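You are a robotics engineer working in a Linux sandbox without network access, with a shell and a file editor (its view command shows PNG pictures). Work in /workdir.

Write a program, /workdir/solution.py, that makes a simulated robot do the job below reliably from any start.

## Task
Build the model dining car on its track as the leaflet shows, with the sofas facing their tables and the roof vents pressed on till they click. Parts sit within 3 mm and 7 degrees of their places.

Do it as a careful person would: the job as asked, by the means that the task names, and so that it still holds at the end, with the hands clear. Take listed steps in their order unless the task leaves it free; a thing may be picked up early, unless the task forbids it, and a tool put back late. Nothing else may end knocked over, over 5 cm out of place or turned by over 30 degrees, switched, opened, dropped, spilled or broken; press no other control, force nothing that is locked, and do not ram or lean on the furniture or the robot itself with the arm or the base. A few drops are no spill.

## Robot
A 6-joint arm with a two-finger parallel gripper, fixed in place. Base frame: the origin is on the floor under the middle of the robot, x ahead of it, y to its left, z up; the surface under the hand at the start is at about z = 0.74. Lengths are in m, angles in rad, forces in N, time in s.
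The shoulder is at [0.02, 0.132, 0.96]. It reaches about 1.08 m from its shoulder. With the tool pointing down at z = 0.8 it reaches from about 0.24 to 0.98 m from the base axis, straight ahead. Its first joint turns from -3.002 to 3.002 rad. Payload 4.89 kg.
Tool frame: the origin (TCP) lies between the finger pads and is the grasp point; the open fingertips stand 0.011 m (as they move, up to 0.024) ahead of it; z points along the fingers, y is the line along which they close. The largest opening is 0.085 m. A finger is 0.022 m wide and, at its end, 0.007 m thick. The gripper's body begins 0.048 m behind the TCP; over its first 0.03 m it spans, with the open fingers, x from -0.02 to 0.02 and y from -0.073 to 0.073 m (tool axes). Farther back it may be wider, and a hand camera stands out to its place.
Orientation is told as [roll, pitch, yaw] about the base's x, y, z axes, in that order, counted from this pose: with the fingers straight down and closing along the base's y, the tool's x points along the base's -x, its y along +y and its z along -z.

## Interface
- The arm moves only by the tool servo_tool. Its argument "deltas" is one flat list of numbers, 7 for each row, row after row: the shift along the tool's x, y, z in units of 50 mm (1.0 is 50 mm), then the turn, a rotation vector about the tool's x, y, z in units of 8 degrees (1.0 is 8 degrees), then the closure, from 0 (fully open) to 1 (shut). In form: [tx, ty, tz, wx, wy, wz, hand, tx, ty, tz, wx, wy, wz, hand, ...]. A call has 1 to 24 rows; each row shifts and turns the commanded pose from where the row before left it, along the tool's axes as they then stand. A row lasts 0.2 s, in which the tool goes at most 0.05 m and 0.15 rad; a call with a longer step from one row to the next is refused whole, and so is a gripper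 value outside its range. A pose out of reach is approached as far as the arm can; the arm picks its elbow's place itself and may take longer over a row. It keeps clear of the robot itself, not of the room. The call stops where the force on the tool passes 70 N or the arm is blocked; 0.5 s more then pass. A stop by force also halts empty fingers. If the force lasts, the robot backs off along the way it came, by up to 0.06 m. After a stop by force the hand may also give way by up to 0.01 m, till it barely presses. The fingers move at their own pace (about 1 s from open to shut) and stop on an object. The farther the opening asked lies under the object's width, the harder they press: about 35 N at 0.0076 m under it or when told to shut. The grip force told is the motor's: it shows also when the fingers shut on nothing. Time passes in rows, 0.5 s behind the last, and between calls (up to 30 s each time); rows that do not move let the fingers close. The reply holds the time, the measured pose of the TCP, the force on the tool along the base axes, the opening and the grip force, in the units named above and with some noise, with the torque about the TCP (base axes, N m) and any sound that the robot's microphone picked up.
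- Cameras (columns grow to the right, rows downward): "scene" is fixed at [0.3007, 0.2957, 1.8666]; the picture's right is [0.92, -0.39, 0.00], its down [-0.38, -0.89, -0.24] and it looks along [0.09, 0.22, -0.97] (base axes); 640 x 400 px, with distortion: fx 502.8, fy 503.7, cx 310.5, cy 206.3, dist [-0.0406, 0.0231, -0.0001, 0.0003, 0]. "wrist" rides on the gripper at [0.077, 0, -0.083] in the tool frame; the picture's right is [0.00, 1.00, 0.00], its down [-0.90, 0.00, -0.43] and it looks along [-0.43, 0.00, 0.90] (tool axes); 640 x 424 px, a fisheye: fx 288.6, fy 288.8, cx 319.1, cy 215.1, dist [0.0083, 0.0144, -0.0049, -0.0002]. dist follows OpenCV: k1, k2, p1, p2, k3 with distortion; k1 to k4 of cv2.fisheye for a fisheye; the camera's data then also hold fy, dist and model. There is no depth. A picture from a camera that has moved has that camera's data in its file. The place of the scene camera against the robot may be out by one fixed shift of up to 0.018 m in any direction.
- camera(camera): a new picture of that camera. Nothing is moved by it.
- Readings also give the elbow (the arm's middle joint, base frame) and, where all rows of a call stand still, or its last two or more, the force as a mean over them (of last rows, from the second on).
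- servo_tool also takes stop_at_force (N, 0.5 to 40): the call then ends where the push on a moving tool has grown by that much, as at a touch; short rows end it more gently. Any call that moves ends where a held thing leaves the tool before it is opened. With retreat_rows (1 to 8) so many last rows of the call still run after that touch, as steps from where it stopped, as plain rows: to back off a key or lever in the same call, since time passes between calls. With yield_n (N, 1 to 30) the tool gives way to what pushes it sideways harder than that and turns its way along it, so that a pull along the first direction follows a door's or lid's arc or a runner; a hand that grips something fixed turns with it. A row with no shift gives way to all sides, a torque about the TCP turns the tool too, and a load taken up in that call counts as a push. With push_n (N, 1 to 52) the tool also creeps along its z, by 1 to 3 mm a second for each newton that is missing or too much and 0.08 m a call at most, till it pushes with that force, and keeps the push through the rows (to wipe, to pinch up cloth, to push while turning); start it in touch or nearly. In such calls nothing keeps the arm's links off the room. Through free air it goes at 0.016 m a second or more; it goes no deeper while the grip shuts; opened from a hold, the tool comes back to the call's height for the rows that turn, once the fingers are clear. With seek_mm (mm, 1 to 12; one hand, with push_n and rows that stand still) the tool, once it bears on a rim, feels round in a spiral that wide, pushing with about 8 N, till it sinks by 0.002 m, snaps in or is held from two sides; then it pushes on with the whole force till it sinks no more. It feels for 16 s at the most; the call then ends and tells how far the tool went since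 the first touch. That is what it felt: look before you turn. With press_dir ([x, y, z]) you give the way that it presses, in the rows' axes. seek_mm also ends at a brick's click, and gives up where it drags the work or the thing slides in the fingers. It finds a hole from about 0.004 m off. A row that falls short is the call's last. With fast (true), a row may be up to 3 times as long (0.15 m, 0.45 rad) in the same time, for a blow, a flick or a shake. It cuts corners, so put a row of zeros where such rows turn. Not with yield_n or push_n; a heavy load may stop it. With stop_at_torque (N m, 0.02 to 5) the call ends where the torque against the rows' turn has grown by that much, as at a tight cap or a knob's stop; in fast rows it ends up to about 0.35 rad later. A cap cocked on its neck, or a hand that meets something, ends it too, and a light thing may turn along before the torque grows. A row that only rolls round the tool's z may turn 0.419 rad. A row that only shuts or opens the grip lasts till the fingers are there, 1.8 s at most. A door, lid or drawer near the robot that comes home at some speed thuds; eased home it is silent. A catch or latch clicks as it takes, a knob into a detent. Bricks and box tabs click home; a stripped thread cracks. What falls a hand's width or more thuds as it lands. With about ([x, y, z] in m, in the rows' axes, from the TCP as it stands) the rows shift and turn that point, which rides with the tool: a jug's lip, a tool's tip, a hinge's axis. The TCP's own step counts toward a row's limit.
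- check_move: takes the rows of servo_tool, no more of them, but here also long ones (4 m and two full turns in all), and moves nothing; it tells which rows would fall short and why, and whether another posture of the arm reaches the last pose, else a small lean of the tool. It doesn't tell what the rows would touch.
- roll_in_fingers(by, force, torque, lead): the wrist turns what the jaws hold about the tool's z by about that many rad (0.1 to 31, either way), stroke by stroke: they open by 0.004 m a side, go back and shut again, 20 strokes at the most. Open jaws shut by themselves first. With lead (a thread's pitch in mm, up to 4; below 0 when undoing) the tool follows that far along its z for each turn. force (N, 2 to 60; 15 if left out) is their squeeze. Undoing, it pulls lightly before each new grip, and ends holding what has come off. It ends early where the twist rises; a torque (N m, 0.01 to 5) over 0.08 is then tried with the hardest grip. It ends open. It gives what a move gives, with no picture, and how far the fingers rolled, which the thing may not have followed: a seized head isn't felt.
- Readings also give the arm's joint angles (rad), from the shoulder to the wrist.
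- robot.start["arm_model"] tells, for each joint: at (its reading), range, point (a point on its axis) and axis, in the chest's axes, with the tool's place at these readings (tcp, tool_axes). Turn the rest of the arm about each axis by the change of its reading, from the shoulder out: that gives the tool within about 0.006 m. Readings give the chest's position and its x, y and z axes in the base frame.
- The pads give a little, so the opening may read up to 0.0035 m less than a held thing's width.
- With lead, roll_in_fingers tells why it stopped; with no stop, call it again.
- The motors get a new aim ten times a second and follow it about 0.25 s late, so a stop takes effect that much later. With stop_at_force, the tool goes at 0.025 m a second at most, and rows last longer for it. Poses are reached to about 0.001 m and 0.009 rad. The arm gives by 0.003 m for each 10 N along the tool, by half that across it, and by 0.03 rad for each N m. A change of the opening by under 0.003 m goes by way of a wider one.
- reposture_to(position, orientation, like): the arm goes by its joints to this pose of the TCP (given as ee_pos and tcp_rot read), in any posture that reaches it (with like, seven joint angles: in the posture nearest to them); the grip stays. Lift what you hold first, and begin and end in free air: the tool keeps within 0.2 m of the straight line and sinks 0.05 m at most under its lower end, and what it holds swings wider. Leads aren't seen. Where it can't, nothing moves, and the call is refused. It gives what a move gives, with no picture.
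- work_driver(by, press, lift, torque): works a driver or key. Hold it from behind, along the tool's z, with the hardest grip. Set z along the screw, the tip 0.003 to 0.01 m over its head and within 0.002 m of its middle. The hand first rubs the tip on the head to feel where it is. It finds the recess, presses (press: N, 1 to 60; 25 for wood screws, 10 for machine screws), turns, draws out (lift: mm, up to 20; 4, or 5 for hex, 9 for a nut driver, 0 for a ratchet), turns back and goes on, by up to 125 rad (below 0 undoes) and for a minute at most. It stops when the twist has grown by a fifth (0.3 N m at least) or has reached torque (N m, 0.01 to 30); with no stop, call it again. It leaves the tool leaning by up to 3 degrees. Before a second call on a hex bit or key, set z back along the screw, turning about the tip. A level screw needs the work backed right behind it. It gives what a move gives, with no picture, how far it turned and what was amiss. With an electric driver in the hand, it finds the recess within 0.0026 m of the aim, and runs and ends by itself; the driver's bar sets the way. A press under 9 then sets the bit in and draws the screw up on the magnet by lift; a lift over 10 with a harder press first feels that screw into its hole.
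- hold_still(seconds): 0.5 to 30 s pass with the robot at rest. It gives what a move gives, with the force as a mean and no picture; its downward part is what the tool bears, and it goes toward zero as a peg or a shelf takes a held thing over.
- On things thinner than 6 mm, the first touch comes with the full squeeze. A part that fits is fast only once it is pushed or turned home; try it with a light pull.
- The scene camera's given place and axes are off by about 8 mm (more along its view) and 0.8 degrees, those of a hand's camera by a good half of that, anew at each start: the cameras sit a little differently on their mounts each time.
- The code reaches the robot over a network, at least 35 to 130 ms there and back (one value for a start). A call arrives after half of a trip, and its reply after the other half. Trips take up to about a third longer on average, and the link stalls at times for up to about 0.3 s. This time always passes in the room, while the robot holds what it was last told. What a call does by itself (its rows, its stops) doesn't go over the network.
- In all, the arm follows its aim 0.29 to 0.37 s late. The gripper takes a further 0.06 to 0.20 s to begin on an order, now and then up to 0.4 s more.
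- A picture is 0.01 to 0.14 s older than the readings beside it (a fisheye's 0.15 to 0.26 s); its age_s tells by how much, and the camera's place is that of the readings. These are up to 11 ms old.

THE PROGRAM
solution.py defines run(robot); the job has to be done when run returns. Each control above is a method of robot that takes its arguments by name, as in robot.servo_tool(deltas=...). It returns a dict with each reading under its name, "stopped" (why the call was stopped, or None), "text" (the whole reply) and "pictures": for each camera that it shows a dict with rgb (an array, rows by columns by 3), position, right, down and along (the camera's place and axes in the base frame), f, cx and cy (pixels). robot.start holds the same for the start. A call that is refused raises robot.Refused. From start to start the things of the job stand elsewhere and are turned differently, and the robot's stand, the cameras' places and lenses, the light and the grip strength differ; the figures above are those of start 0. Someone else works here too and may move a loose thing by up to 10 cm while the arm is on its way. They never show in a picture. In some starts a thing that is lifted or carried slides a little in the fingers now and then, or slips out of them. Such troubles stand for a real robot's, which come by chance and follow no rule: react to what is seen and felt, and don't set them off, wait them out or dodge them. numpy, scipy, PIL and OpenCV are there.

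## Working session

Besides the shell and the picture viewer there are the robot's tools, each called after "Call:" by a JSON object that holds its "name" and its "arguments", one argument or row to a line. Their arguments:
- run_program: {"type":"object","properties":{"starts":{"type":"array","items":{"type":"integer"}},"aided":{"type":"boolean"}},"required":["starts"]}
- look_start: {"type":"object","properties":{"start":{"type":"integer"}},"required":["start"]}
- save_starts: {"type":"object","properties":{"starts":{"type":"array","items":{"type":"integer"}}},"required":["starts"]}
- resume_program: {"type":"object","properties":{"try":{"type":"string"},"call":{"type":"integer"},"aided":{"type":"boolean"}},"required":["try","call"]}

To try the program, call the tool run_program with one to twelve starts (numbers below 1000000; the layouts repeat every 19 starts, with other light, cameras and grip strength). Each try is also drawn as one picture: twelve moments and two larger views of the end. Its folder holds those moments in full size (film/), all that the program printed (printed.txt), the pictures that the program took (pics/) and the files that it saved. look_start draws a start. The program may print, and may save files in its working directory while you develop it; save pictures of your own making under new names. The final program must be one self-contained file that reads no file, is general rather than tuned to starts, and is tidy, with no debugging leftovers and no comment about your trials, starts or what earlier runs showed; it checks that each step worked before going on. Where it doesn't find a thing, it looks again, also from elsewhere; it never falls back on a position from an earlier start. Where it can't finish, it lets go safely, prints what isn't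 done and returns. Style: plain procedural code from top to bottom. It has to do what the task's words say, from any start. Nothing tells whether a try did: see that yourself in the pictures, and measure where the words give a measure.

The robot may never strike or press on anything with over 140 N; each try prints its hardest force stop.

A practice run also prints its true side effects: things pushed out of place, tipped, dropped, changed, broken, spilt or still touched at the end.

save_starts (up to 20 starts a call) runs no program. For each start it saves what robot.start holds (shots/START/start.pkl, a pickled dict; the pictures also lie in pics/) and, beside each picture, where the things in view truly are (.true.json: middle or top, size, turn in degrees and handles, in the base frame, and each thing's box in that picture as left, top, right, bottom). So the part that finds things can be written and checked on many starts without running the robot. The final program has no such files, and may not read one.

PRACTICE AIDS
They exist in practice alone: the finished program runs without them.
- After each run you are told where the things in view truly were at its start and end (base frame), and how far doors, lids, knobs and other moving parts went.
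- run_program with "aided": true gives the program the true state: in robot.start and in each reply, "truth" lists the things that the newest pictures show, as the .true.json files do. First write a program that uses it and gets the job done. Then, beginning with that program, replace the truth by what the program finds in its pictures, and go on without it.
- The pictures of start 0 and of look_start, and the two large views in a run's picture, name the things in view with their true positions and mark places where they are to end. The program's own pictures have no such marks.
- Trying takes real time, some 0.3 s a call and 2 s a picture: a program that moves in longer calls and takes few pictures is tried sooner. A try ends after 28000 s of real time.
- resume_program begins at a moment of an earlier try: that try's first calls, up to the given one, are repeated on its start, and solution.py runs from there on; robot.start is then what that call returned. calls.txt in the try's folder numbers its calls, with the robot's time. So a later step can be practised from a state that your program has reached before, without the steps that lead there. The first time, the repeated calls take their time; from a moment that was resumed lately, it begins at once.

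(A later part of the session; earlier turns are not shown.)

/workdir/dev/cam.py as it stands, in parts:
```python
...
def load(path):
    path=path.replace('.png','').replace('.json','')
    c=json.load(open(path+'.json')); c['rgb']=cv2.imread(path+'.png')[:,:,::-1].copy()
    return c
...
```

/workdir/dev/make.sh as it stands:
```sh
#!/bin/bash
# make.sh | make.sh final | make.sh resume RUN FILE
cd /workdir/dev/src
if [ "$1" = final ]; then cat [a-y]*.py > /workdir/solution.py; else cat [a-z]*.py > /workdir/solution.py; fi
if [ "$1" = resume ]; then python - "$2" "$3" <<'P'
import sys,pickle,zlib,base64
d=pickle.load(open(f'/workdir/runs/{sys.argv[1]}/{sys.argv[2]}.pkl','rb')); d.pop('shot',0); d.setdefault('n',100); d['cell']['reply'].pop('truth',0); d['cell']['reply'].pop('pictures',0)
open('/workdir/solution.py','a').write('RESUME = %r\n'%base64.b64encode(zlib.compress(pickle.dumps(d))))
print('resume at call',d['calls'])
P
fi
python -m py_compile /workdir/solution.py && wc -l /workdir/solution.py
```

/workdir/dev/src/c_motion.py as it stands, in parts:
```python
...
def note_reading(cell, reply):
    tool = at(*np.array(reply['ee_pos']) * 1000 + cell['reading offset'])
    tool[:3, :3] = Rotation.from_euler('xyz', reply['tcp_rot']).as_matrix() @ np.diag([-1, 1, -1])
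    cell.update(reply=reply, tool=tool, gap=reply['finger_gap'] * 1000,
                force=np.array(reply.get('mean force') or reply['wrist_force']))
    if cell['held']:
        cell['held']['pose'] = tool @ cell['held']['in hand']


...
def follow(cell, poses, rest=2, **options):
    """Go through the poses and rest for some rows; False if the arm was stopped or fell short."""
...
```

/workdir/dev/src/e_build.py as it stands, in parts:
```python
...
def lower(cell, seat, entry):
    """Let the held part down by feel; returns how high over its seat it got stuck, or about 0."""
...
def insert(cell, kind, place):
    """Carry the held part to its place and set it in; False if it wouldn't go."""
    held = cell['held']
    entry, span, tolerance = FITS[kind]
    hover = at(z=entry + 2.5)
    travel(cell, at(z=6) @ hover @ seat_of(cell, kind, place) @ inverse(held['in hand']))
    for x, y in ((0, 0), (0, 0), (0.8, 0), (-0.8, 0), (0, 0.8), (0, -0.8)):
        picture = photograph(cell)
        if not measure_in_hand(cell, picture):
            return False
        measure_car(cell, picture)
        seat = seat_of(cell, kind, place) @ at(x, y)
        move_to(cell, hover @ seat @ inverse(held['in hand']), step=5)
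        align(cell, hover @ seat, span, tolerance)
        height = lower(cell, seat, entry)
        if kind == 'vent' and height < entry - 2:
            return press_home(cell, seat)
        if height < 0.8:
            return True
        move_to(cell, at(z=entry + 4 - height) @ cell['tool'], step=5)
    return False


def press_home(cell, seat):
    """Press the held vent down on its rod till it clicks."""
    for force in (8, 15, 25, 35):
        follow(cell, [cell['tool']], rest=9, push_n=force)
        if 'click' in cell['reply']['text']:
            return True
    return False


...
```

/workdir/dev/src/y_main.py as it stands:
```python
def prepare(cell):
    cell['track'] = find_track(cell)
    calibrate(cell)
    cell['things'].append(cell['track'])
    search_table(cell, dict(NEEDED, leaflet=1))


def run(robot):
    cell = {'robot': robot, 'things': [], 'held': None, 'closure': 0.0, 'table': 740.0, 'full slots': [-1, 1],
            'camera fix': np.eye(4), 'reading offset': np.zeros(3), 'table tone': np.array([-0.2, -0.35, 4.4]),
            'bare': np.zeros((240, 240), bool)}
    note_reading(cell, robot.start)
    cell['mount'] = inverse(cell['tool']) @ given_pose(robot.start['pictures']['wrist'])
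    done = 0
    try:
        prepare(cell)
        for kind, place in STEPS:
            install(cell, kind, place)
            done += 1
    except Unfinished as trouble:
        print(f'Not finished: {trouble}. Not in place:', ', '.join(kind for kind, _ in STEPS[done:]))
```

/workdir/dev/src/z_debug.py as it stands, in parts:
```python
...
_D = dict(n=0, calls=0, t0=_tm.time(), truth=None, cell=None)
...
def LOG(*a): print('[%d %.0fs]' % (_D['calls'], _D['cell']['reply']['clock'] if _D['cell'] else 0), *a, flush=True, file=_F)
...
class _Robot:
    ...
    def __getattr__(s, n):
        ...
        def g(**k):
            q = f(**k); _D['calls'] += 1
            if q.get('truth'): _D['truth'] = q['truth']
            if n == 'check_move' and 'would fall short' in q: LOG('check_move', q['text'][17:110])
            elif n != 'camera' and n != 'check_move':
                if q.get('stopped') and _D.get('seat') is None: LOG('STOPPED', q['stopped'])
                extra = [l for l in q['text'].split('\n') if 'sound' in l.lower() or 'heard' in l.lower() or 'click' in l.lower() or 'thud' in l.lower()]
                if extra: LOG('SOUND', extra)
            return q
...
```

```bash
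cd /workdir; cat runs/014_start0/log.txt | cut -c1-200
```

```text
[243 457s] ===== step 4 table (72, 0, 53, 0)
[248 466s] p120 [ 251.  534.  855. -115.] 1.6s
[252 466s] plan True 2.8s (array([251.23, 534.11, 740.68, -37.42]), [-217.0, -0.0], 36, 43, array([ 0.  , -0.  , 36.92])) truth [251, 534, 750] yaw 142.0 tilt 0 foot 740
[258 480s] pick True gap 35.9 F [-0.03 -0.2   0.51] [-0.3  0.  -0.2  0.  -6.   0. ]
[259 480s]    ref p122 (array([ 0.33,  0.48,  0.  ,  0.02, -0.06, -0.12]), np.float64(0.85)) (array([  0.42,   0.42,   0.47,  -1.25, -13.03,  -0.91]), np.float64(0.87))
[261 485s] in hand p123 True [ 0.36  0.22  0.   -0.08 -0.22 -0.14] free [-1.64  0.36  1.33 -1.33 34.58 -1.31] 0.89 gap 35.9 F [ 0.16  0.17 -0.65] M [0.03, -0.01, 0.0]
[261 485s] car p123 floor [-0.06 -0.19  1.  ]
[265 491s] align 3 [-0.08 -0.33  0.5   1.91 -7.78 -1.62]
[266 493s]      [-0.29  0.31  3.6   1.91 -7.78 -1.62] F [-0.21 -0.49 -0.1 ] M [ 0.02 -0.01  0.02] stop
[267 496s]      [ 0.06 -0.75  0.1   1.91 -7.78 -1.62] F [ 0.28  0.99 -0.1 ] M [-0.02 -0.01  0.01] stop
[267 496s] lower -> 0.10
[270 499s] car p124 floor [ 0.07  0.07 -0.76]
[270 499s] CHECK p124 table vs seat [-0.2  -0.52 -1.48] q 0.99 [520.09 420.14 793.68 -45.04] truth [520, 420, 803] yaw 135.0 tilt 0 foot 793 real 182
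[270 499s] ===== step 5 table (-72, 0, 53, 0)
[275 507s] p125 [ 378.  846.  856. -114.] 1.2s
[277 507s] plan True 1.4s (array([378.77, 846.87, 740.68,  21.6 ]), [22.0, -0.0], 36, 47, array([-0.  ,  0.  , 29.92])) truth [378, 847, 750] yaw -158.0 tilt 0 foot 740
[286 524s] pick True gap 35.5 F [-0.2   0.01  0.06] [ 0.65  0.    0.81  0.   -0.99  0.  ]
[287 524s]    ref p127 (array([-0.72, -0.  ,  0.  ,  0.08, -0.02, -0.38]), np.float64(0.82)) (array([  1.42,   0.2 ,  -0.2 ,   3.09, -84.74,  -2.18]), np.float64(0.66))
[290 531s] in hand p128 True [-0.46  0.09  0.    0.01 -0.03 -0.11] free [-2.56  0.35  1.41  2.53 40.47 -4.59] 0.83 gap 35.5 F [-0.39 -0.13  0.01] M [0.0, -0.01, 0.02]
[290 531s] car p128 floor [ 0.11 -0.09 -1.11]
[303 549s] align 12 [0.09 0.46 0.5  2.99 1.98 0.78]
[304 553s]      [ 0.45 -0.17 -0.2   2.99  1.98  0.78] F [-0.09 -0.26  0.03] M [-0.01 -0.01  0.03] 
[304 553s] lower -> -0.20
[307 557s] car p129 floor [-0.14 -0.09  0.66]
[307 557s] CHECK p129 table vs seat [  0.74   0.02 -13.61] q 0.83 [419.1  521.51 793.68 -45.76] truth [419, 521, 803] yaw 135.0 tilt 0 foot 793 real 241
[307 557s] ===== step 6 sofa (46, 0, 53, 0)
[312 565s] p130 [ 658.  317.  855. -154.] 1.9s
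[314 565s] plan True 2.6s (array([657.55, 317.28, 740.68, -21.19]), [-201.0, -0.0], 36, 47, array([ 0.  , -0.  , 25.92])) truth [657, 317, 754] yaw 159.0 tilt 0 foot 740
[323 586s] pick True gap 35.8 F [-0.02 -0.11  0.06] [ 0.06  0.   -0.49  0.    3.99  0.  ]
[324 586s]    ref p132 (array([ 0.14,  0.2 ,  0.  ,  0.02, -0.08, -0.08]), np.float64(0.79)) (array([-0.38,  0.11,  0.74,  0.78, -1.51,  1.69]), np.float64(0.83))
[326 591s] in hand p133 True [-0.09  0.07 -0.   -0.03  0.15  0.02] free [-0.52  0.16  0.17 -2.37 51.59 10.47] 0.64 gap 35.8 F [ 0.42  0.16 -0.33] M [-0.03, 0.01, -0.01]
[326 591s] car p133 floor [0.28 0.02 0.15]
[329 596s] align 2 [ 0.06  0.22 -0.1  -5.02 -0.15  4.27]
[330 598s]      [-0.02 -0.7   3.7  -5.02 -0.15  4.27] F [ 0.5   0.49 -0.1 ] M [-0.03  0.03 -0.04] stop
[330 598s] lower -> 3.70
[332 600s] in hand p134 True [-0.07  0.07  0.   -0.    0.   -0.06] free [-0.34  0.07  0.22  0.   10.89 -0.41] 0.69 gap 35.8 F [0.05 0.16 0.11] M [-0.02, 0.0, 0.01]
[332 600s] car p134 floor [-0.32 -0.16 -0.01]
[333 602s] align 0 [-0.27 -0.1  -0.3   3.98  2.85 -3.71]
[334 605s]      [-0.48  0.26  0.2   3.98  2.85 -3.71] F [-0.15  0.16  0.21] M [-0.01  0.03  0.02] 
[334 605s] lower -> 0.20
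[337 609s] car p135 floor [-0.05 -0.03  0.5 ]
[337 609s] CHECK p135 sofa vs seat [-0.39  0.1  -3.32] q 1.00 [501.67 438.92 793.68 -45.13] truth [502, 438, 807] yaw 135.0 tilt 0 foot 793 real 303
[337 609s] ===== step 7 sofa (98, 0, 53, 3.141592653589793)
[341 617s] p136 [ 623.  254.  854. -157.] 2.4s
[343 617s] plan True 2.2s (array([622.62, 254.81, 740.68, 168.6 ]), [-11.0, 0.0], 36, 47, array([ 0.  , -0.  , 25.92])) truth [622, 254, 754] yaw -11.0 tilt 0 foot 740
[348 630s] pick True gap 36.1 F [0.07 0.15 0.03] [ 0.14  0.   -0.69  0.    0.01  0.  ]
[349 630s]    ref p138 (array([-0.4 ,  0.19,  0.  ,  0.1 , -0.02, -0.42]), np.float64(0.8)) (array([-0.46,  0.16,  0.09,  3.01,  1.07, -7.89]), np.float64(0.79))
[351 635s] in hand p139 True [-0.46  0.13 -0.    0.05  0.06 -0.29] free [-0.67  0.16  0.07  1.59 11.02 -4.79] 0.89 gap 36.1 F [ 0.47 -0.07 -0.21] M [0.0, -0.02, -0.01]
[351 635s] car p139 floor [-0.    0.59  0.51]
[355 641s] align 3 [ 0.08 -0.31  0.3   0.04  3.93  2.14]
[356 644s]      [-0.49 -0.87  3.1   0.04  3.93  2.14] F [-0.14  0.14 -0.  ] M [-0.01 -0.01 -0.02] stop
[357 646s]      [-0.91 -0.31  0.1   0.05  3.93  0.14] F [0.   0.81 3.19] M [-0.01  0.03 -0.  ] stop
[357 646s] lower -> 0.10
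[360 650s] car p140 floor [-0.22  0.14  3.2 ]
[360 650s] CHECK p140 sofa vs seat [-0.59  0.23  7.06] q 1.00 [539.56 402.19 793.68 135.68] truth [539, 402, 807] yaw -45.0 tilt 0 foot 793 real 355
[360 650s] ===== step 8 sofa (-46, 0, 53, 3.141592653589793)
[364 659s] p141 [ 286.  581.  853. -116.] 2.0s
[366 659s] plan True 2.3s (array([286.14, 580.24, 740.68, -33.13]), [-213.0, -0.0], 36, 47, array([ 0.  , -0.  , 25.92])) truth [286, 580, 754] yaw 147.0 tilt 0 foot 740
[373 676s] pick True gap 35.8 F [0.01 0.2  0.42] [0.09 0.   0.71 0.   2.   0.  ]
[374 676s]    ref p143 (array([ 0.16,  0.07, -0.  ,  0.  ,  0.04, -0.  ]), np.float64(0.78)) (array([-0.21,  0.07,  0.28,  0.26, 12.2 ,  0.94]), np.float64(0.8))
[377 686s] in hand p144 True [ 0.26  0.13 -0.   -0.06  0.3   0.05] free [-0.02  0.19  0.03 -3.01 17.97  3.39] 0.93 gap 35.8 F [ 0.29  0.19 -0.32] M [-0.02, 0.01, -0.03]
[377 686s] car p144 floor [ 0.15 -0.01 -1.77]
[383 695s] align 5 [ 0.1   0.43 -0.5   1.94 -2.3   2.37]
[384 698s]      [-0.04  1.    0.2   1.94 -2.3   2.37] F [-0.57 -0.42 -0.6 ] M [ 0.01 -0.01  0.02] stop
[384 698s] lower -> 0.20
[387 702s] car p145 floor [ 0.29 -0.27  1.25]
[387 702s] CHECK p145 sofa vs seat [ 0.31  0.41 -2.77] q 0.96 [436.62 503.55 793.68 135.08] truth [436, 503, 807] yaw -45.0 tilt 0 foot 793 real 420
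[387 702s] ===== step 9 sofa (-98, 0, 53, 0)
[391 710s] p146 [ 309.  634.  856. -116.] 2.1s
[393 710s] plan True 2.0s (array([308.99, 634.39, 740.68,  55.74]), [56.0, 0.0], 36, 47, array([-0.  ,  0.  , 25.92])) truth [309, 634, 754] yaw -124.0 tilt 0 foot 740
[401 726s] pick True gap 36.0 F [0.06 0.01 0.49] [0.48 0.   0.21 0.   2.   0.  ]
[402 726s]    ref p148 (array([-0.4 , -0.43, -0.  ,  0.01,  0.08, -0.17]), np.float64(0.79)) (array([-0.34, -0.43, -0.13, -1.32,  7.98, -3.66]), np.float64(0.79))
[405 734s] in hand p149 True [-0.48  0.11  0.   -0.01 -0.13 -0.1 ] free [-0.39  0.21 -0.14  0.28 -9.62 -2.13] 0.74 gap 36.0 F [ 0.18 -0.02 -0.17] M [0.0, 0.01, 0.0]
[405 734s] car p149 floor [ 0.02  0.06 -0.47]
[408 739s] align 2 [ 0.09  0.36 -0.2  -3.99 -0.13  3.73]
[409 741s]      [-0.05  0.36  3.3  -3.99 -0.13  3.73] F [-0.07 -0.21 -0.  ] M [ 0.02 -0.04  0.01] stop
[410 743s]      [ 0.44  0.99  0.1  -3.99 -0.13  3.73] F [-0.28  0.85 -0.1 ] M [0. 0. 0.] stop
[410 743s] lower -> 0.10
[413 747s] car p150 floor [-0.26  0.52 -5.77]
[413 747s] CHECK p150 sofa vs seat [0.19 0.22 9.88] q 0.82 [401.16 541.26 793.68 -44.55] truth [401, 541, 807] yaw 136.0 tilt 0 foot 793 real 474
[413 747s] ===== step 10 end (137.5, 0, 53, 3.141592653589793)
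[417 754s] p151 [ 703.  210.  861. -163.] 2.7s
[419 754s] plan True 2.7s (array([702.72, 210.42, 740.68,  -4.94]), [-5.0, 0.0], 58, 69, array([-0.  ,  0.  , 49.24])) truth [700, 210, 765] yaw 175.0 tilt 0 foot 740
[425 769s] pick True gap 58.3 F [-0.1   0.04  0.22] [ 0.08  0.   -0.02  0.   -2.    0.  ]
[426 769s]    ref p153 (array([ 0.09,  0.43,  0.  , -0.17, -0.32,  0.53]), np.float64(0.69)) (array([ 0.23,  0.32,  0.09, -3.92, -6.7 , -1.37]), np.float64(0.75))
[429 778s] in hand p154 True [-0.    0.39  0.01 -0.36  0.5   0.23] free [ 0.22  0.3   0.1  -3.75 -6.71 -3.21] 0.63 gap 58.3 F [-0.12  0.09 -0.69] M [0.0, 0.01, -0.01]
[429 778s] car p154 floor [-0.01 -0.47  5.24] bogie [0.29 0.06 0.96]
[430 780s] align 0 [ 0.26 -0.33 -0.01  2.36 -3.5  -1.65]
[431 783s]      [ 0.58 -1.6  69.59  2.36 -1.5  -1.65] F [-1.5   0.36 -0.25] M [-0.03  0.04 -0.01] 
[432 784s]      [ 0.53 -1.6  69.49  2.36 -3.5  -1.65] F [-0.68  0.37 -0.21] M [0.02 0.02 0.03] 
[433 785s]      [ 0.72 -0.57 66.59  0.36 -1.5  -1.65] F [-0.35 -0.21 -0.7 ] M [ 0.02  0.01 -0.01] stop
[434 790s]      [ 0.18 -0.4   7.99  2.36 -3.5  -1.65] F [ 0.06 -0.11 -0.14] M [-0.03  0.03  0.02] 
[435 794s]      [ 0.13 -0.88  0.09 -1.64 -2.5  -1.65] F [-0.08  0.51  1.87] M [-0.06  0.   -0.02] 
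[435 794s] lower -> 0.09
[438 798s] car p155 floor [ 0.36  0.8  -1.65] bogie [0.07 0.13 1.49] end [-0.17 -0.9   0.13]
[438 798s] CHECK p155 end vs seat [ 0.18 -0.35  1.81] q 0.83 [568.01 375.1  793.68 135.19] truth [569, 374, 818] yaw -45.0 tilt 0 foot 793 real 549
[438 798s] ===== step 11 end (-137.5, 0, 53, 0)
[443 807s] p156 [ 598.  152.  863. -166.] 1.8s
[445 807s] plan True 2.1s (array([ 597.91,  152.5 ,  740.68, -101.91]), [-102.0, 0.0], 58, 69, array([-0.  ,  0.  , 49.24])) truth [598, 154, 765] yaw 78.0 tilt 0 foot 740
[457 831s] pick True gap 58.0 F [0.23 0.   0.19] [-0.43  0.    0.48  0.   -2.99  0.  ]
[458 831s]    ref p158 (array([-0.27,  0.35,  0.  ,  0.61, -0.43, -0.12]), np.float64(0.87)) (array([-0.24,  0.52,  0.01,  8.57, -3.4 ,  4.27]), np.float64(0.87))
[460 837s] in hand p159 True [-0.25  0.29  0.01  0.4  -1.41 -0.28] free [-0.27  0.46  0.07  6.87 -2.96  3.14] 0.83 gap 58.0 F [-0.02  0.07 -0.49] M [0.01, -0.01, -0.04]
[460 837s] car p159 floor [-0.47 -0.38 -1.13]
[462 841s] align 1 [ 0.08  0.4  -0.31  3.6  -4.4   2.22]
[463 844s]      [ 0.36 -0.59 70.19  3.6  -4.4   2.22] F [ 0.06  0.11 -0.39] M [ 0.04 -0.   -0.02] 
[464 849s]      [ 0.78 -1.01  7.49  3.6  -4.4   2.22] F [-0.1  -0.11 -0.6 ] M [-0.01  0.01  0.03] 
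[465 853s]      [ 0.57 -0.66 -0.01  3.6  -4.4   2.22] F [ 0.28 -0.23  2.54] M [ 0.05 -0.02 -0.  ] stop
[465 853s] lower -> -0.01
[468 856s] car p160 floor [ 0.29 -0.37  1.57] end [ 0.65 -1.14  0.71]
[468 856s] CHECK p160 end vs seat [ 0.39 -0.57 -0.46] q 0.85 [372.3  567.74 793.68 -44.91] truth [370, 569, 818] yaw 135.0 tilt 0 foot 793 real 620
[468 856s] ===== step 12 wall (0, 23.55, 53, 0)
[472 862s] car p161 floor [-0.18  0.82  2.39] end [ 0.36 -0.64  5.47]
[476 871s] car p162 floor [ 0.32 -0.72  0.65] end [-0.18 -0.2  -3.36]
[480 878s] p163 [ 303.  757.  938. -112.] 2.0s +leaflet(602,687,-39|0.77)
[482 878s] plan True 1.9s (array([304.87, 757.03, 746.68, 134.8 ]), [-225.0, 0.0], 4, 15, array([-33.  ,   0.  ,  59.19])) truth [304, 757, 771] yaw -45.0 tilt 0 foot 746
[489 894s] pick True gap 4.0 F [ 0.08 -0.1   0.04] [ 0.14  0.    0.13  0.   -5.    0.  ]
[490 894s]    ref p165 (array([-0.21,  0.45,  0.  , -0.02, -0.01,  0.54]), np.float64(0.62)) (array([  0.45,   0.38,   1.78,  -1.89, -11.23,   0.57]), np.float64(0.63))
[494 905s] in hand p166 True [-0.24  0.3   0.   -0.08 -0.18 -0.23] free [  1.71   0.36   0.86  -1.53 -57.47  -0.5 ] 0.74 gap 4.0 F [ 0.17 -0.12 -0.37] M [0.05, 0.02, -0.01]
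[494 905s] car p166 floor [-0.26  0.16 -1.72] end [ 0.07  0.53 -2.47]
[500 914s] align 5 [ 0.32 -0.16  0.37  2.08  6.81 -0.59]
[501 917s]      [ 0.26  0.34 46.47  2.08  6.81 -0.59] F [ 0.12  0.23 -0.05] M [ 0.    0.01 -0.01] 
[502 921s]      [ 0.89 -0.45  8.27  2.08  6.81 -0.59] F [-0.11  0.17 -0.66] M [ 0.03  0.04 -0.01] 
[503 924s]      [-0.06 -0.79 -0.16  2.08  4.81 -0.59] F [-0.92  0.36 -0.6 ] M [ 0.01 -0.09  0.  ] stop
[503 924s] lower -> -0.16
[506 928s] car p167 floor [0.04 0.13 0.41] end [-0.02 -0.03  2.88]
[506 928s] CHECK p167 wall vs seat [ 0.32 -1.   -1.64] q 0.76 [486.39 487.68 793.68 -44.56] truth [486, 488, 818] yaw 136.0 tilt 0 foot 793 real 710
[506 928s] ===== step 13 wall (0, -23.55, 53, 0)
[509 932s] car p168 floor [-0.02  0.13  0.61] end [ 0.05  0.37 -7.45]
[513 941s] car p169 floor [ 0.37 -0.45  0.18] end [ 0.15 -0.44  3.55]
[517 948s] p170 [ 340.  793.  937. -113.] 1.0s
[519 948s] plan True 1.4s (array([339.72, 792.3 , 746.68, 134.98]), [-225.0, 0.0], 4, 15, array([-33.  ,   0.  ,  59.19])) truth [339, 792, 771] yaw -45.0 tilt 0 foot 746
[526 964s] pick True gap 4.1 F [0.09 0.19 0.12] [ 0.01  0.   -0.37  0.    2.01  0.  ]
[527 964s]    ref p172 (array([-0.23,  0.37,  0.  , -0.01, -0.04,  3.06]), np.float64(0.74)) (array([ -3.7 ,   0.05,  -1.11,  -0.05, 171.21,   1.84]), np.float64(0.8))
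[530 974s] in hand p173 True [-0.11  0.27  0.   -0.07 -0.13  0.39] free [ 0.52  0.23  3.02 -1.17 -2.99  1.2 ] 0.81 gap 4.1 F [ 0.25  0.31 -0.7 ] M [-0.01, 0.04, -0.01]
[530 974s] car p173 floor [-0.05  0.24 -0.28] end [-0.18  0.51  1.76]
[533 979s] align 2 [ 0.03 -0.08 -0.17 -2.94  4.88  2.36]
[534 982s]      [ 0.45 -1.08 46.53 -1.94  4.88  0.36] F [ 0.06  0.27 -0.25] M [ 0.05  0.05 -0.04] 
[535 984s]      [-0.48 -1.64 27.97 -1.93  3.88  0.36] F [ 0.36  0.92 -0.2 ] M [0.04 0.01 0.  ] stop
[536 986s]      [-0.74 -0.99  7.4  -3.94  5.87  2.36] F [-0.39  0.13 -0.34] M [ 0.    0.04 -0.02] 
[537 990s]      [ 0.5  -0.37  0.3  -2.93 -3.12  2.35] F [ 0.17 -0.07  1.03] M [-0.01 -0.25 -0.06] 
[537 990s] lower -> 0.30
[540 994s] car p174 floor [-0.19 -0.47  0.86] end [ -0.31  -0.63 -16.42]
[540 994s] CHECK p174 wall vs seat [ 0.93 -0.45 -4.84] q 0.80 [453.4  454.18 793.68 -44.68] truth [453, 454, 818] yaw 136.0 tilt 0 foot 793 real 802
[540 994s] ===== step 14 roof (0, 0, 103, 0)
[544 1002s] p175 [ 559.  545.  950. -136.] 1.5s
[546 1002s] plan True 1.9s (array([559.8 , 544.76, 740.68, -44.  ]), [-44.0, 0.0], 58, 69, array([-45.  ,   0.  ,  21.24])) truth [559, 544, 748] yaw -44.0 tilt 0 foot 740
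[555 1022s] pick True gap 57.9 F [-0.26 -0.15  1.72] [-0.44  0.    0.18  0.   -0.    0.  ]
[556 1022s]    ref p177 (array([-0.23,  0.23, -0.  ,  0.01,  0.23,  4.86]), np.float64(1.0)) (array([-0.25,  0.2 , -0.31, -0.24, -1.3 ,  5.52]), np.float64(1.0))
[559 1026s] in hand p178 True [-0.26  0.21 -0.02 -0.12  0.65  4.93] free [-0.28  0.15 -0.2  -2.17 -0.04  5.47] 0.99 gap 57.9 F [ 0.03 -0.02 -1.06] M [0.01, 0.01, 0.02]
[559 1026s] car p178
[560 1029s] align 0 [ 0.22  0.46 -0.63  2.15 -5.34  0.36]
[561 1032s]      [-0.14 -0.6  19.47  2.15 -5.34  0.36] F [-0.03 -0.27 -0.79] M [0.   0.01 0.04] 
[562 1034s]      [-0.27  0.54  7.47  2.15 -5.34  0.36] F [ 0.28  0.13 -1.22] M [0.04 0.03 0.02] 
[563 1037s]      [-0.57 -0.1   0.18  2.13 -1.34  0.35] F [0.38 0.17 1.26] M [-0.01  0.17  0.  ] stop
[563 1037s] lower -> 0.18
[566 1040s] car p179
[566 1040s] CHECK p179 roof vs seat [-0.89 -0.2   1.55] q 1.00 [469.   471.76 843.68 -44.62] truth [469, 471, 850] yaw -45.0 tilt 0 foot 843 real 865
[566 1040s] ===== step 15 vent (137.5, 0, 118, 0)
[570 1048s] p180 [ 673.  536.  846. -141.] 0.8s
[572 1048s] plan True 1.4s (array([ 673.14,  536.45,  740.68, -149.9 ]), [30.0, 0.0], 17, 28, array([ 0.  , -0.  , 26.72])) truth [673, 536, 747] yaw -158.0 tilt 0 foot 740
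[578 1060s] pick True gap 16.8 F [ 0.18 -0.03  0.01] [-0.53  0.    0.4  -0.   -4.99  0.  ]
[579 1060s]    ref p182 (array([ 0.24,  0.27,  0.  , -0.02,  0.01, -0.  ]), np.float64(0.83)) (array([ 0.13,  0.22, -0.13, -1.92,  9.5 , -0.41]), np.float64(0.83))
[582 1067s] in hand p183 True [ 0.25  0.12  0.   -0.06  0.02 -0.01] free [ 0.12  0.21  0.17 -1.62  0.15 -0.86] 0.79 gap 16.8 F [-0.9 -0.2 -0.1] M [-0.01, 0.0, -0.02]
[582 1067s] car p183 bogie [0.16 0.03 0.03] end [-0.04  0.93 19.41]
[585 1072s] align 2 [ 0.1  -0.    0.6  -2.07 -4.02 -1.32]
[586 1074s]      [-0.82 -0.35  5.8  -2.07 -4.02 -1.32] F [0.57 0.23 1.35] M [ 0.01 -0.   -0.  ] 
[587 1074s] SOUND ['heard: snap']
[587 1077s]      [-0.26 -1.06  0.5  -2.07 -4.02 -1.32] F [0.78 0.35 0.6 ] M [-0.04 -0.02  0.02] stop
[587 1077s] lower -> 0.50
[588 1080s]      [-0.19 -0.71  0.5  -2.07 -4.02 -1.32] F [-0.68 -1.07  7.3 ] M [-0.06  0.03  0.01] 
[589 1083s]      [ 0.15  0.11  0.4   1.94 -6.02  0.71] F [-0.8  -2.27 14.18] M [0.   0.01 0.06] 
[590 1086s]      [ 0.15  0.3  -3.9   3.94 -6.02  0.72] F [-0.1  -1.68 21.94] M [-0.14  0.06  0.03] 
[591 1088s]      [ 0.44  0.53 -4.    1.94 -6.02  0.71] F [-0.76 -2.9  33.71] M [-0.27  0.17  0.05] 
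[591 1088s] lower -> 0.00
[591 1088s] fix [ 0.47  0.1  -6.84 -3.65 -7.31  4.38] [0.31 0.28 0.  ] [ 76.64  -0.03 -83.11] table 740.68 real 964
    bogie [549.65 391.29 761.68 -45.01] 1.83 True
    bogie [390.79 550.03 761.68 -45.  ] 1.75 True
    counter [470.06 471.26 793.68 -44.99] 1.94 True
    end [567.25 374.89 793.68 136.19] 1.80 True
    end [371.77 567.91 793.68 -45.74] 1.88 True
    floor [469.77 471.27 783.68 -44.71] 1.79 True
    leaflet [602.15 686.55 740.68 -39.13] 0.77 False
    rack [322.03 774.63 740.68 -45.02] 1.49 False
    roof [469.77 471.27 843.68 -44.71] 1.92 True
    sofa [539.14 402.3  793.68 135.09] 1.93 True
    sofa [437.15 504.06 793.68 135.17] 1.82 True
    sofa [501.92 438.55 793.68 -44.97] 1.80 True
    sofa [400.3  540.3  793.68 -44.78] 1.82 True
    table [520.54 420.41 793.68 -44.91] 1.94 True
    table [418.76 522.02 793.68 -45.02] 1.92 True
    track [470.45 470.56 740.68 -45.05] 1.49 True
    vent [830.16 239.23 740.68   0.14] 1.65 False
    vent [568.18 374.62 854.68 -44.67] 1.85 False
    wall [486.9  488.6  793.68 -44.47] 1.49 True
    wall [453.55 455.17 793.68 -44.56] 1.49 True
```

View /workdir/runs/014_start0/film.png

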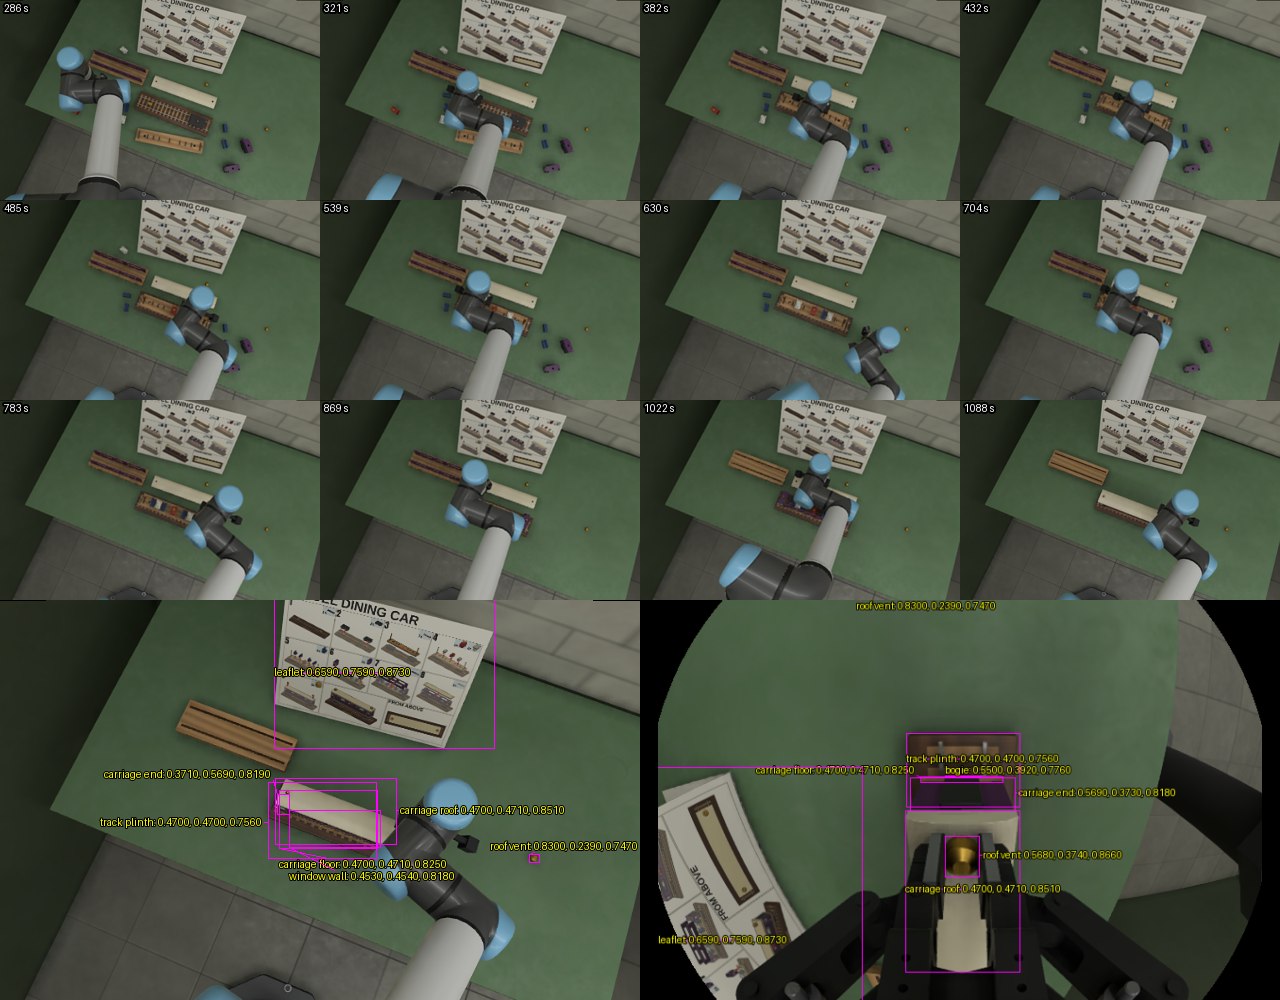

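```bash
cd /workdir; python - <<'E'
import pickle
d=pickle.load(open('/workdir/runs/014_start0/s15.pkl','rb')); r=d['cell']['reply']; print({k:v for k,v in r.items() if k not in('truth','pictures')})
E
python - <<'E'
p='/workdir/dev/src/c_motion.py'; s=open(p).read()
s=s.replace('''    if cell['held']:
        cell['held']['pose'] = tool @ cell['held']['in hand']
''','''    cell['sounds'] += str(reply.get('heard', ''))
    if cell['held']:
        cell['held']['pose'] = tool @ cell['held']['in hand']
''')
open(p,'w').write(s)
p='/workdir/dev/src/y_main.py'; s=open(p).read()
s=s.replace("'bare': np.zeros((240, 240), bool)}","'bare': np.zeros((240, 240), bool), 'sounds': ''}")
open(p,'w').write(s)
p='/workdir/dev/src/e_build.py'; s=open(p).read()
s=s.replace('''    for force in (8, 15, 25, 35):
        follow(cell, [cell['tool']], rest=9, push_n=force)
        if 'click' in cell['reply']['text']:
            return True
    return False
''','''    for force in (6, 12, 18):
        if clicked(cell):
            break
        follow(cell, [cell['tool']], rest=9, push_n=force)
    return clicked(cell)


def clicked(cell):
    return 'snap' in cell['sounds'] or 'click' in cell['sounds']
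''')
s=s.replace('''        height = lower(cell, seat, entry)
''','''        cell['sounds'] = ''
        height = lower(cell, seat, entry)
''')
open(p,'w').write(s)
p='/workdir/dev/src/z_debug.py'; s=open(p).read()
s=s.replace("LOG('SOUND', extra)","LOG('SOUND', extra, q.get('heard'), list(q))")
s=s.replace("if q.get('stopped') and _D.get('seat') is None:","if q.get('stopped') and (_D.get('seat') is None or 'touch' not in q['stopped']):")
open(p,'w').write(s)
E
dev/make.sh
```

```text
{'stopped': None, 'text': "clock: 1040.5\nee_pos: [0.4362, 0.503, 0.9209]\ntcp_rot: [0.002, -0.002, -0.775]\nwrist_force: [-0.4, 0.1, 0.1]\nmean force: [0.24, -0.29, 0.19]\nmoment: [0.0, 0.02, 0.0]\nfinger_gap: 0.067\ngrasp_force: 0.1\njoint angles: [0.714, 0.408, 0.0, 1.66, 2.07, 1.573, 1.489]\nelbow: [0.1834, 0.119, 1.3504]\njoints allow a turn about the tool's z of: [1.571, -4.538]\nchest position: [0.0001, 0.0001, 0.96]\nchest axes: [[1.0, 0.0, 0.0], [0.0, 1.0, 0.0], [0.0, 0.0, 1.0]]", 'clock': 1040.5, 'ee_pos': [0.4362, 0.503, 0.9209], 'tcp_rot': [0.002, -0.002, -0.775], 'wrist_force': [-0.4, 0.1, 0.1], 'mean force': [0.24, -0.29, 0.19], 'moment': [0.0, 0.02, 0.0], 'finger_gap': 0.067, 'grasp_force': 0.1, 'joint angles': [0.714, 0.408, 0.0, 1.66, 2.07, 1.573, 1.489], 'elbow': [0.1834, 0.119, 1.3504], "joints allow a turn about the tool's z of": [1.571, -4.538], 'chest position': [0.0001, 0.0001, 0.96], 'chest axes': [[1.0, 0.0, 0.0], [0.0, 1.0, 0.0], [0.0, 0.0, 1.0]]}
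1207 /workdir/solution.py
```

Call:
{"name": "run_program", "arguments": {
  "starts": [1,2,3,4],
  "aided": true
}}

```text
start 1: the program ran to its end; ended at 968 s after 584 calls; force stops 0; side effects: none; picture: runs/015_start1/film.png
truly, at the start (base frame, m): bogie middle [0.503, 0.559, 0.755], turned 48.0 degrees; bogie middle [0.481, -0.216, 0.755], turned 72.0 degrees; carriage floor middle [0.466, 0.073, 0.781], turned -85.0 degrees; model sofa middle [0.508, 0.472, 0.754], turned -134.0 degrees; model sofa middle [0.577, 0.459, 0.754], turned 107.0 degrees; model sofa middle [0.691, -0.256, 0.754], turned 168.0 degrees; model sofa middle [0.551, -0.28, 0.754], turned -44.0 degrees; model table middle [0.523, 0.281, 0.75], turned -135.0 degrees; model table middle [0.453, 0.358, 0.75], turned 13.0 degrees; model counter middle [0.548, 0.408, 0.759], turned 175.0 degrees; carriage end middle [0.613, -0.408, 0.765], turned -69.0 degrees; carriage end middle [0.584, -0.2, 0.765], turned -60.0 degrees; window wall middle [0.727, 0.423, 0.771], turned -95.0 degrees; window wall middle [0.777, 0.418, 0.771], turned -95.0 degrees; carriage roof middle [0.754, 0.05, 0.748], turned -95.0 degrees; roof vent middle [0.613, -0.264, 0.747], turned -11.0 degrees
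truly, at the end (base frame, m): carriage floor middle [0.614, 0.101, 0.824], turned -90.0 degrees; carriage end middle [0.613, 0.24, 0.818], turned 90.0 degrees; carriage roof middle [0.614, 0.101, 0.85], turned -90.0 degrees; roof vent middle [0.615, -0.037, 0.866], turned 108.0 degrees; roof vent middle [0.614, 0.238, 0.866], turned 149.0 degrees; track plinth middle [0.615, 0.1, 0.756], turned -90.0 degrees; slotted rack middle [0.752, 0.421, 0.75], turned -95.0 degrees; leaflet middle [0.937, 0.007, 0.873], turned -95.0 degrees

start 2: the program ran to its end; ended at 267 s after 142 calls; force stops 0; side effects: car table0 is still touched; picture: runs/015_start2/film.png
truly, at the start (base frame, m): bogie middle [0.165, 0.49, 0.755], turned -39.0 degrees; bogie middle [0.614, 0.292, 0.755], turned 72.0 degrees; carriage floor middle [0.324, 0.359, 0.781], turned -45.0 degrees; model sofa middle [0.269, 0.597, 0.754], turned -166.0 degrees; model sofa middle [0.124, 0.817, 0.754], turned -69.0 degrees; model sofa middle [0.672, -0.03, 0.754], turned -12.0 degrees; model sofa middle [0.602, 0.145, 0.754], turned 23.0 degrees; model table middle [0.484, 0.705, 0.75], turned -96.0 degrees; model table middle [0.074, 0.574, 0.75], turned -9.0 degrees; model counter middle [0.181, 0.566, 0.759], turned -176.0 degrees; carriage end middle [0.672, 0.225, 0.765], turned 52.0 degrees; carriage end middle [0.49, 0.163, 0.765], turned 73.0 degrees; window wall middle [0.277, 0.721, 0.771], turned -43.0 degrees; window wall middle [0.311, 0.758, 0.771], turned -43.0 degrees; carriage roof middle [0.525, 0.527, 0.748], turned -33.0 degrees; roof vent middle [0.643, 0.377, 0.747], turned 78.0 degrees
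truly, at the end (base frame, m): bogie middle [0.355, 0.514, 0.776], turned 135.0 degrees; carriage floor middle [0.435, 0.435, 0.824], turned 135.0 degrees; model sofa middle [0.269, 0.597, 0.754], turned -166.0 degrees; model sofa middle [0.124, 0.817, 0.754], turned -69.0 degrees; model sofa middle [0.672, -0.03, 0.754], turned -12.0 degrees; model sofa middle [0.602, 0.145, 0.754], turned 23.0 degrees; model table middle [0.384, 0.486, 0.815], turned 135.0 degrees; model table middle [0.074, 0.574, 0.75], turned -9.0 degrees; model counter middle [0.435, 0.435, 0.812], turned -45.0 degrees; carriage end middle [0.672, 0.225, 0.765], turned 52.0 degrees; carriage end middle [0.49, 0.163, 0.765], turned 73.0 degrees; window wall middle [0.277, 0.721, 0.771], turned -43.0 degrees; window wall middle [0.311, 0.758, 0.771], turned -43.0 degrees; carriage roof middle [0.525, 0.527, 0.748], turned -33.0 degrees; roof vent middle [0.643, 0.377, 0.747], turned 78.0 degrees; roof vent middle [0.689, 0.36, 0.747], turned 88.0 degrees
Not finished: the table would not go in. Not in place: table, table, sofa, sofa, sofa, sofa, end, end, wall, wall, roof, vent, vent

start 3: the program ran to its end; ended at 50 s after 28 calls; force stops 0; side effects: none; picture: runs/015_start3/film.png
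truly, at the start (base frame, m): bogie middle [0.603, 0.471, 0.755], turned 18.0 degrees; bogie middle [0.523, -0.096, 0.755], turned -34.0 degrees; carriage floor middle [0.555, 0.14, 0.781], turned -96.0 degrees; model sofa middle [0.494, 0.484, 0.754], turned -31.0 degrees; model sofa middle [0.658, 0.629, 0.754], turned -92.0 degrees; model sofa middle [0.537, -0.304, 0.754], turned 85.0 degrees; model sofa middle [0.495, -0.23, 0.754], turned -104.0 degrees; model table middle [0.704, 0.411, 0.75], turned -143.0 degrees; model table middle [0.505, 0.614, 0.75], turned 87.0 degrees; model counter middle [0.576, 0.622, 0.759], turned -84.0 degrees; carriage end middle [0.554, -0.2, 0.765], turned -17.0 degrees; carriage end middle [0.711, -0.142, 0.765], turned 7.0 degrees; window wall middle [0.788, 0.433, 0.771], turned -90.0 degrees; window wall middle [0.838, 0.433, 0.771], turned -90.0 degrees; carriage roof middle [0.759, 0.091, 0.748], turned -89.0 degrees; roof vent middle [0.666, -0.243, 0.747], turned 128.0 degrees
truly, at the end (base frame, m): bogie middle [0.603, 0.471, 0.755], turned 18.0 degrees; bogie middle [0.523, -0.096, 0.755], turned -34.0 degrees; carriage floor middle [0.555, 0.14, 0.781], turned -96.0 degrees; model sofa middle [0.494, 0.484, 0.754], turned -31.0 degrees; model sofa middle [0.658, 0.629, 0.754], turned -92.0 degrees; model sofa middle [0.537, -0.304, 0.754], turned 85.0 degrees; model table middle [0.704, 0.411, 0.75], turned -143.0 degrees; model table middle [0.505, 0.614, 0.75], turned 87.0 degrees; model counter middle [0.576, 0.622, 0.759], turned -84.0 degrees; carriage end middle [0.711, -0.142, 0.765], turned 7.0 degrees; window wall middle [0.788, 0.433, 0.771], turned -90.0 degrees; window wall middle [0.838,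 0.433, 0.771], turned -90.0 degrees; carriage roof middle [0.759, 0.091, 0.748], turned -89.0 degrees; roof vent middle [0.666, -0.243, 0.747], turned 128.0 degrees; roof vent middle [0.792, -0.125, 0.747], turned -77.0 degrees; track plinth middle [0.665, 0.15, 0.756], turned -90.0 degrees
Not finished: the hand camera could not be calibrated on the track. Not in place: bogie, bogie, floor, counter, table, table, sofa, sofa, sofa, sofa, end, end, wall, wall, roof, vent, vent

start 4: the program ran to its end; ended at 339 s after 187 calls; force stops 0; side effects: none; picture: runs/015_start4/film.png
truly, at the start (base frame, m): bogie middle [0.144, 0.542, 0.755], turned -69.0 degrees; bogie middle [0.592, 0.321, 0.755], turned 78.0 degrees; carriage floor middle [0.299, 0.504, 0.781], turned -44.0 degrees; model sofa middle [0.245, 0.713, 0.754], turned 80.0 degrees; model sofa middle [0.071, 0.779, 0.754], turned -179.0 degrees; model sofa middle [0.864, 0.358, 0.754], turned 123.0 degrees; model sofa middle [0.775, 0.151, 0.754], turned 14.0 degrees; model table middle [0.104, 0.703, 0.75], turned -83.0 degrees; model table middle [0.253, 0.436, 0.75], turned 49.0 degrees; model counter middle [0.187, 0.679, 0.759], turned -160.0 degrees; carriage end middle [0.755, 0.374, 0.765], turned 91.0 degrees; carriage end middle [0.624, 0.166, 0.765], turned 79.0 degrees; window wall middle [0.289, 0.803, 0.771], turned -42.0 degrees; window wall middle [0.322, 0.84, 0.771], turned -42.0 degrees; carriage roof middle [0.57, 0.552, 0.748], turned -31.0 degrees; roof vent middle [0.441, 0.25, 0.747], turned -61.0 degrees
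truly, at the end (base frame, m): bogie middle [0.356, 0.585, 0.776], turned 135.0 degrees; bogie middle [0.515, 0.426, 0.776], turned 135.0 degrees; carriage floor middle [0.436, 0.505, 0.824], turned -45.0 degrees; model sofa middle [0.217, 0.673, 0.749], turned 146.0 degrees; model sofa middle [0.071, 0.779, 0.754], turned -179.0 degrees; model sofa middle [0.864, 0.358, 0.754], turned 123.0 degrees; model sofa middle [0.775, 0.151, 0.754], turned 14.0 degrees; model table middle [0.385, 0.556, 0.803], turned 135.0 degrees; model table middle [0.487, 0.454, 0.803], turned 135.0 degrees; model counter middle [0.436, 0.505, 0.812], turned 135.0 degrees; carriage end middle [0.755, 0.374, 0.765], turned 91.0 degrees; carriage end middle [0.624, 0.166, 0.765], turned 79.0 degrees; window wall middle [0.289, 0.803, 0.771], turned -42.0 degrees; window wall middle [0.322, 0.84, 0.771], turned -42.0 degrees; carriage roof middle [0.57, 0.552, 0.748], turned -31.0 degrees; roof vent middle [0.441, 0.25, 0.747], turned -61.0 degrees
Not finished: the arm could not get to where it had to go. Not in place: sofa, sofa, sofa, sofa, end, end, wall, wall, roof, vent, vent
```

```bash
cd /workdir; ls -la --time-style=full-iso runs/015_start*/log.txt runs/015_start*/film.png runs/015_start*/p001.pkl; echo; tail -n 45 runs/015_start2/log.txt | cut -c1-200 | head -24; echo; cat runs/015_start3/log.txt; echo; grep -A30 "step 6" runs/015_start4/log.txt | cut -c1-260 | head -14
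```

```text
-rw-r--r-- 1 agent agent 1385613 1970-01-01 00:00:00.000000000 +0000 runs/015_start1/film.png
-rw-r--r-- 1 agent agent   29799 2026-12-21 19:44:19.467406790 +0000 runs/015_start1/log.txt
-rw-r--r-- 1 agent agent 1983148 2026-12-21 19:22:55.139364594 +0000 runs/015_start1/p001.pkl
-rw-r--r-- 1 agent agent 1537207 1970-01-01 00:00:00.000000000 +0000 runs/015_start2/film.png
-rw-r--r-- 1 agent agent    8443 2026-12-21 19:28:08.039374874 +0000 runs/015_start2/log.txt
-rw-r--r-- 1 agent agent 2014629 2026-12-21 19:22:55.151364595 +0000 runs/015_start2/p001.pkl
-rw-r--r-- 1 agent agent 1362895 1970-01-01 00:00:00.000000000 +0000 runs/015_start3/film.png
-rw-r--r-- 1 agent agent      85 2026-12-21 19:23:49.175366370 +0000 runs/015_start3/log.txt
-rw-r--r-- 1 agent agent 1963088 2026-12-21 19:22:55.159364595 +0000 runs/015_start3/p001.pkl
-rw-r--r-- 1 agent agent 1447948 1970-01-01 00:00:00.000000000 +0000 runs/015_start4/film.png
-rw-r--r-- 1 agent agent   11622 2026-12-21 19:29:23.351377349 +0000 runs/015_start4/log.txt
-rw-r--r-- 1 agent agent 1999213 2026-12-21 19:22:55.199364596 +0000 runs/015_start4/p001.pkl

[99 190s] STOPPED stopped in row 17: the force on the tool changed by as much as was asked; the commanded pose now lies on the row's line, as far along as the tool got
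[99 194s]      [ 0.16  0.28 -0.03 -2.52 -0.99  0.1 ] F [ 0.35  0.21 -0.3 ] M [-0.03  0.13  0.  ] stop
[99 194s] lower -> -0.03
[102 197s] car p026 floor [0.12 0.1  0.04]
[102 197s] CHECK p026 floor vs seat [0.12 0.1  0.04] q 0.99 [434.33 435.78 783.43 135.18] truth [435, 435, 824] yaw 135.0 tilt 0 foot 783 real 225
[102 197s] ===== step 3 counter (0, 0, 53, 0)
[106 204s] p027 [ 182.  567.  854. -108.] 1.1s
[108 204s] plan True 2.2s (array([181.36, 566.22, 740.43,   4.19]), [4.0, 0.0], 36, 47, array([-0.  ,  0.  , 28.92])) truth [181, 566, 759] yaw -176.0 tilt 0 foot 740
[117 222s] pick True gap 35.9 F [-0.09 -0.1   0.13] [0.6  0.   0.15 0.   3.02 0.  ]
[118 222s]    ref p029 (array([-0.34,  0.4 , -0.  ,  0.13, -0.  , -0.49]), np.float64(0.77)) (array([ -0.17,   0.45,  -0.17,   2.48,  -2.05, -11.26]), np.float64(0.81))
[121 230s] in hand p030 True [-0.39  0.28  0.    0.09  0.04 -0.31] free [-0.19  0.53 -0.21  5.4  -1.26 -8.18] 0.82 gap 35.9 F [ 0.37 -0.28  0.  ] M [0.0, -0.02, 0.03]
[121 230s] car p030 floor [-0.16 -0.07  0.05]
[122 232s] align 0 [-0.02  0.    0.3  -5.07  5.08 -5.09]
[123 232s] STOPPED stopped in row 12: the force on the tool changed by as much as was asked; the commanded pose now lies on the row's line, as far along as the tool got
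[123 235s]      [-0.52  0.13  0.2  -3.08  5.07 -3.09] F [-0.64  0.36  0.3 ] M [-0.01  0.01  0.  ] stop
[123 235s] lower -> 0.20
[126 239s] car p031 floor [-0.19 -0.07 -0.04]
[126 239s] CHECK p031 counter vs seat [-0.53 -0.12 -1.52] q 0.99 [435.15 435.34 793.43 135.09] truth [435, 435, 812] yaw -45.0 tilt 0 foot 793 real 280
[126 239s] ===== step 4 table (72, 0, 53, 0)
[131 247s] p032 [ 485.  706.  856. -125.] 1.0s
[133 247s] plan True 1.4s (array([484.14, 705.87, 740.43, -95.73]), [84.0, 0.0], 36, 47, array([ 0.  , -0.  , 29.92])) truth [484, 705, 750] yaw -96.0 tilt 0 foot 740
[138 259s] pick True gap 35.7 F [-0.05  0.14  0.32] [-0.51  0.   -0.14 -0.    5.    0.  ]
[139 259s]    ref p034 (array([-0.21,  0.42,  0.  ,  0.09, -0.02, -0.26]), np.float64(0.75)) (array([ -0.27,   0.48,   0.39,   3.48, -10.48,  -5.02]), np.float64(0.84))
[142 267s] in hand p035 False [ 1.84 -0.37  0.01  0.15  0.07 -0.1 ] free [-1.19 -0.06  2.66 -4.13 41.61 -7.35] 0.72 gap 35.7 F [ 0.1  0.  -0.5] M [0.02, -0.01, -0.01]

[28 49s] fix [0. 0. 0. 0. 0. 0.] [0. 0. 0.] [ 76.5  -0.6 -83. ] table 740.00 real 54

[171 312s] ===== step 6 sofa (46, 0, 53, 0)
[176 321s] p042 [ 245.  713.  854. -109.] 1.1s
[178 321s] plan True 1.4s (array([245.13, 712.71, 740.71, -99.91]), [80.0, 0.0], 36, 47, array([ 0.  , -0.  , 25.92])) truth [245, 713, 754] yaw 80.0 tilt 0 foot 740
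[185 335s] pick True gap 36.1 F [-0.2  -0.13  0.04] [-0.25  0.    0.28  0.   -0.    0.  ]
[186 335s]    ref p044 (array([ 0.31,  0.15,  0.  ,  0.03, -0.05, -0.14]), np.float64(0.67)) (array([-0.25,  0.08,  0.63,  1.13,  5.54, -3.45]), np.float64(0.65))
[187 335s] STOPPED stopped in row 12: the held thing left the tool; the commanded pose is now the measured one
[187 335s] SOUND ['heard: thud'] thud ['stopped', 'text', 'clock', 'ee_pos', 'tcp_rot', 'wrist_force', 'moment', 'finger_gap', 'grasp_force', 'joint angles', 'elbow', "joints allow a turn about the tool's z of", 'chest position', 'chest axes', 'heard', 'stoppe
[187 338s] fix [ 3.73  0.13 -5.27 -2.82 -0.42 -2.08] [-0.21 -0.63  0.  ] [ 76.77  -0.04 -83.09] table 740.71 real 388
    bogie [514.61 425.5  761.71 -44.73] 1.64 True
    bogie [355.39 584.38 761.71 -45.  ] 1.48 True
    counter [435.62 504.5  793.71 -45.05] 1.94 True
    end [755.62 372.14 740.71 -89.64] 1.87 False
    end [ 623.2   164.15  740.71 -101.84] 1.70 False
    floor [435.71 504.31 783.71 -45.04] 1.69 True
```

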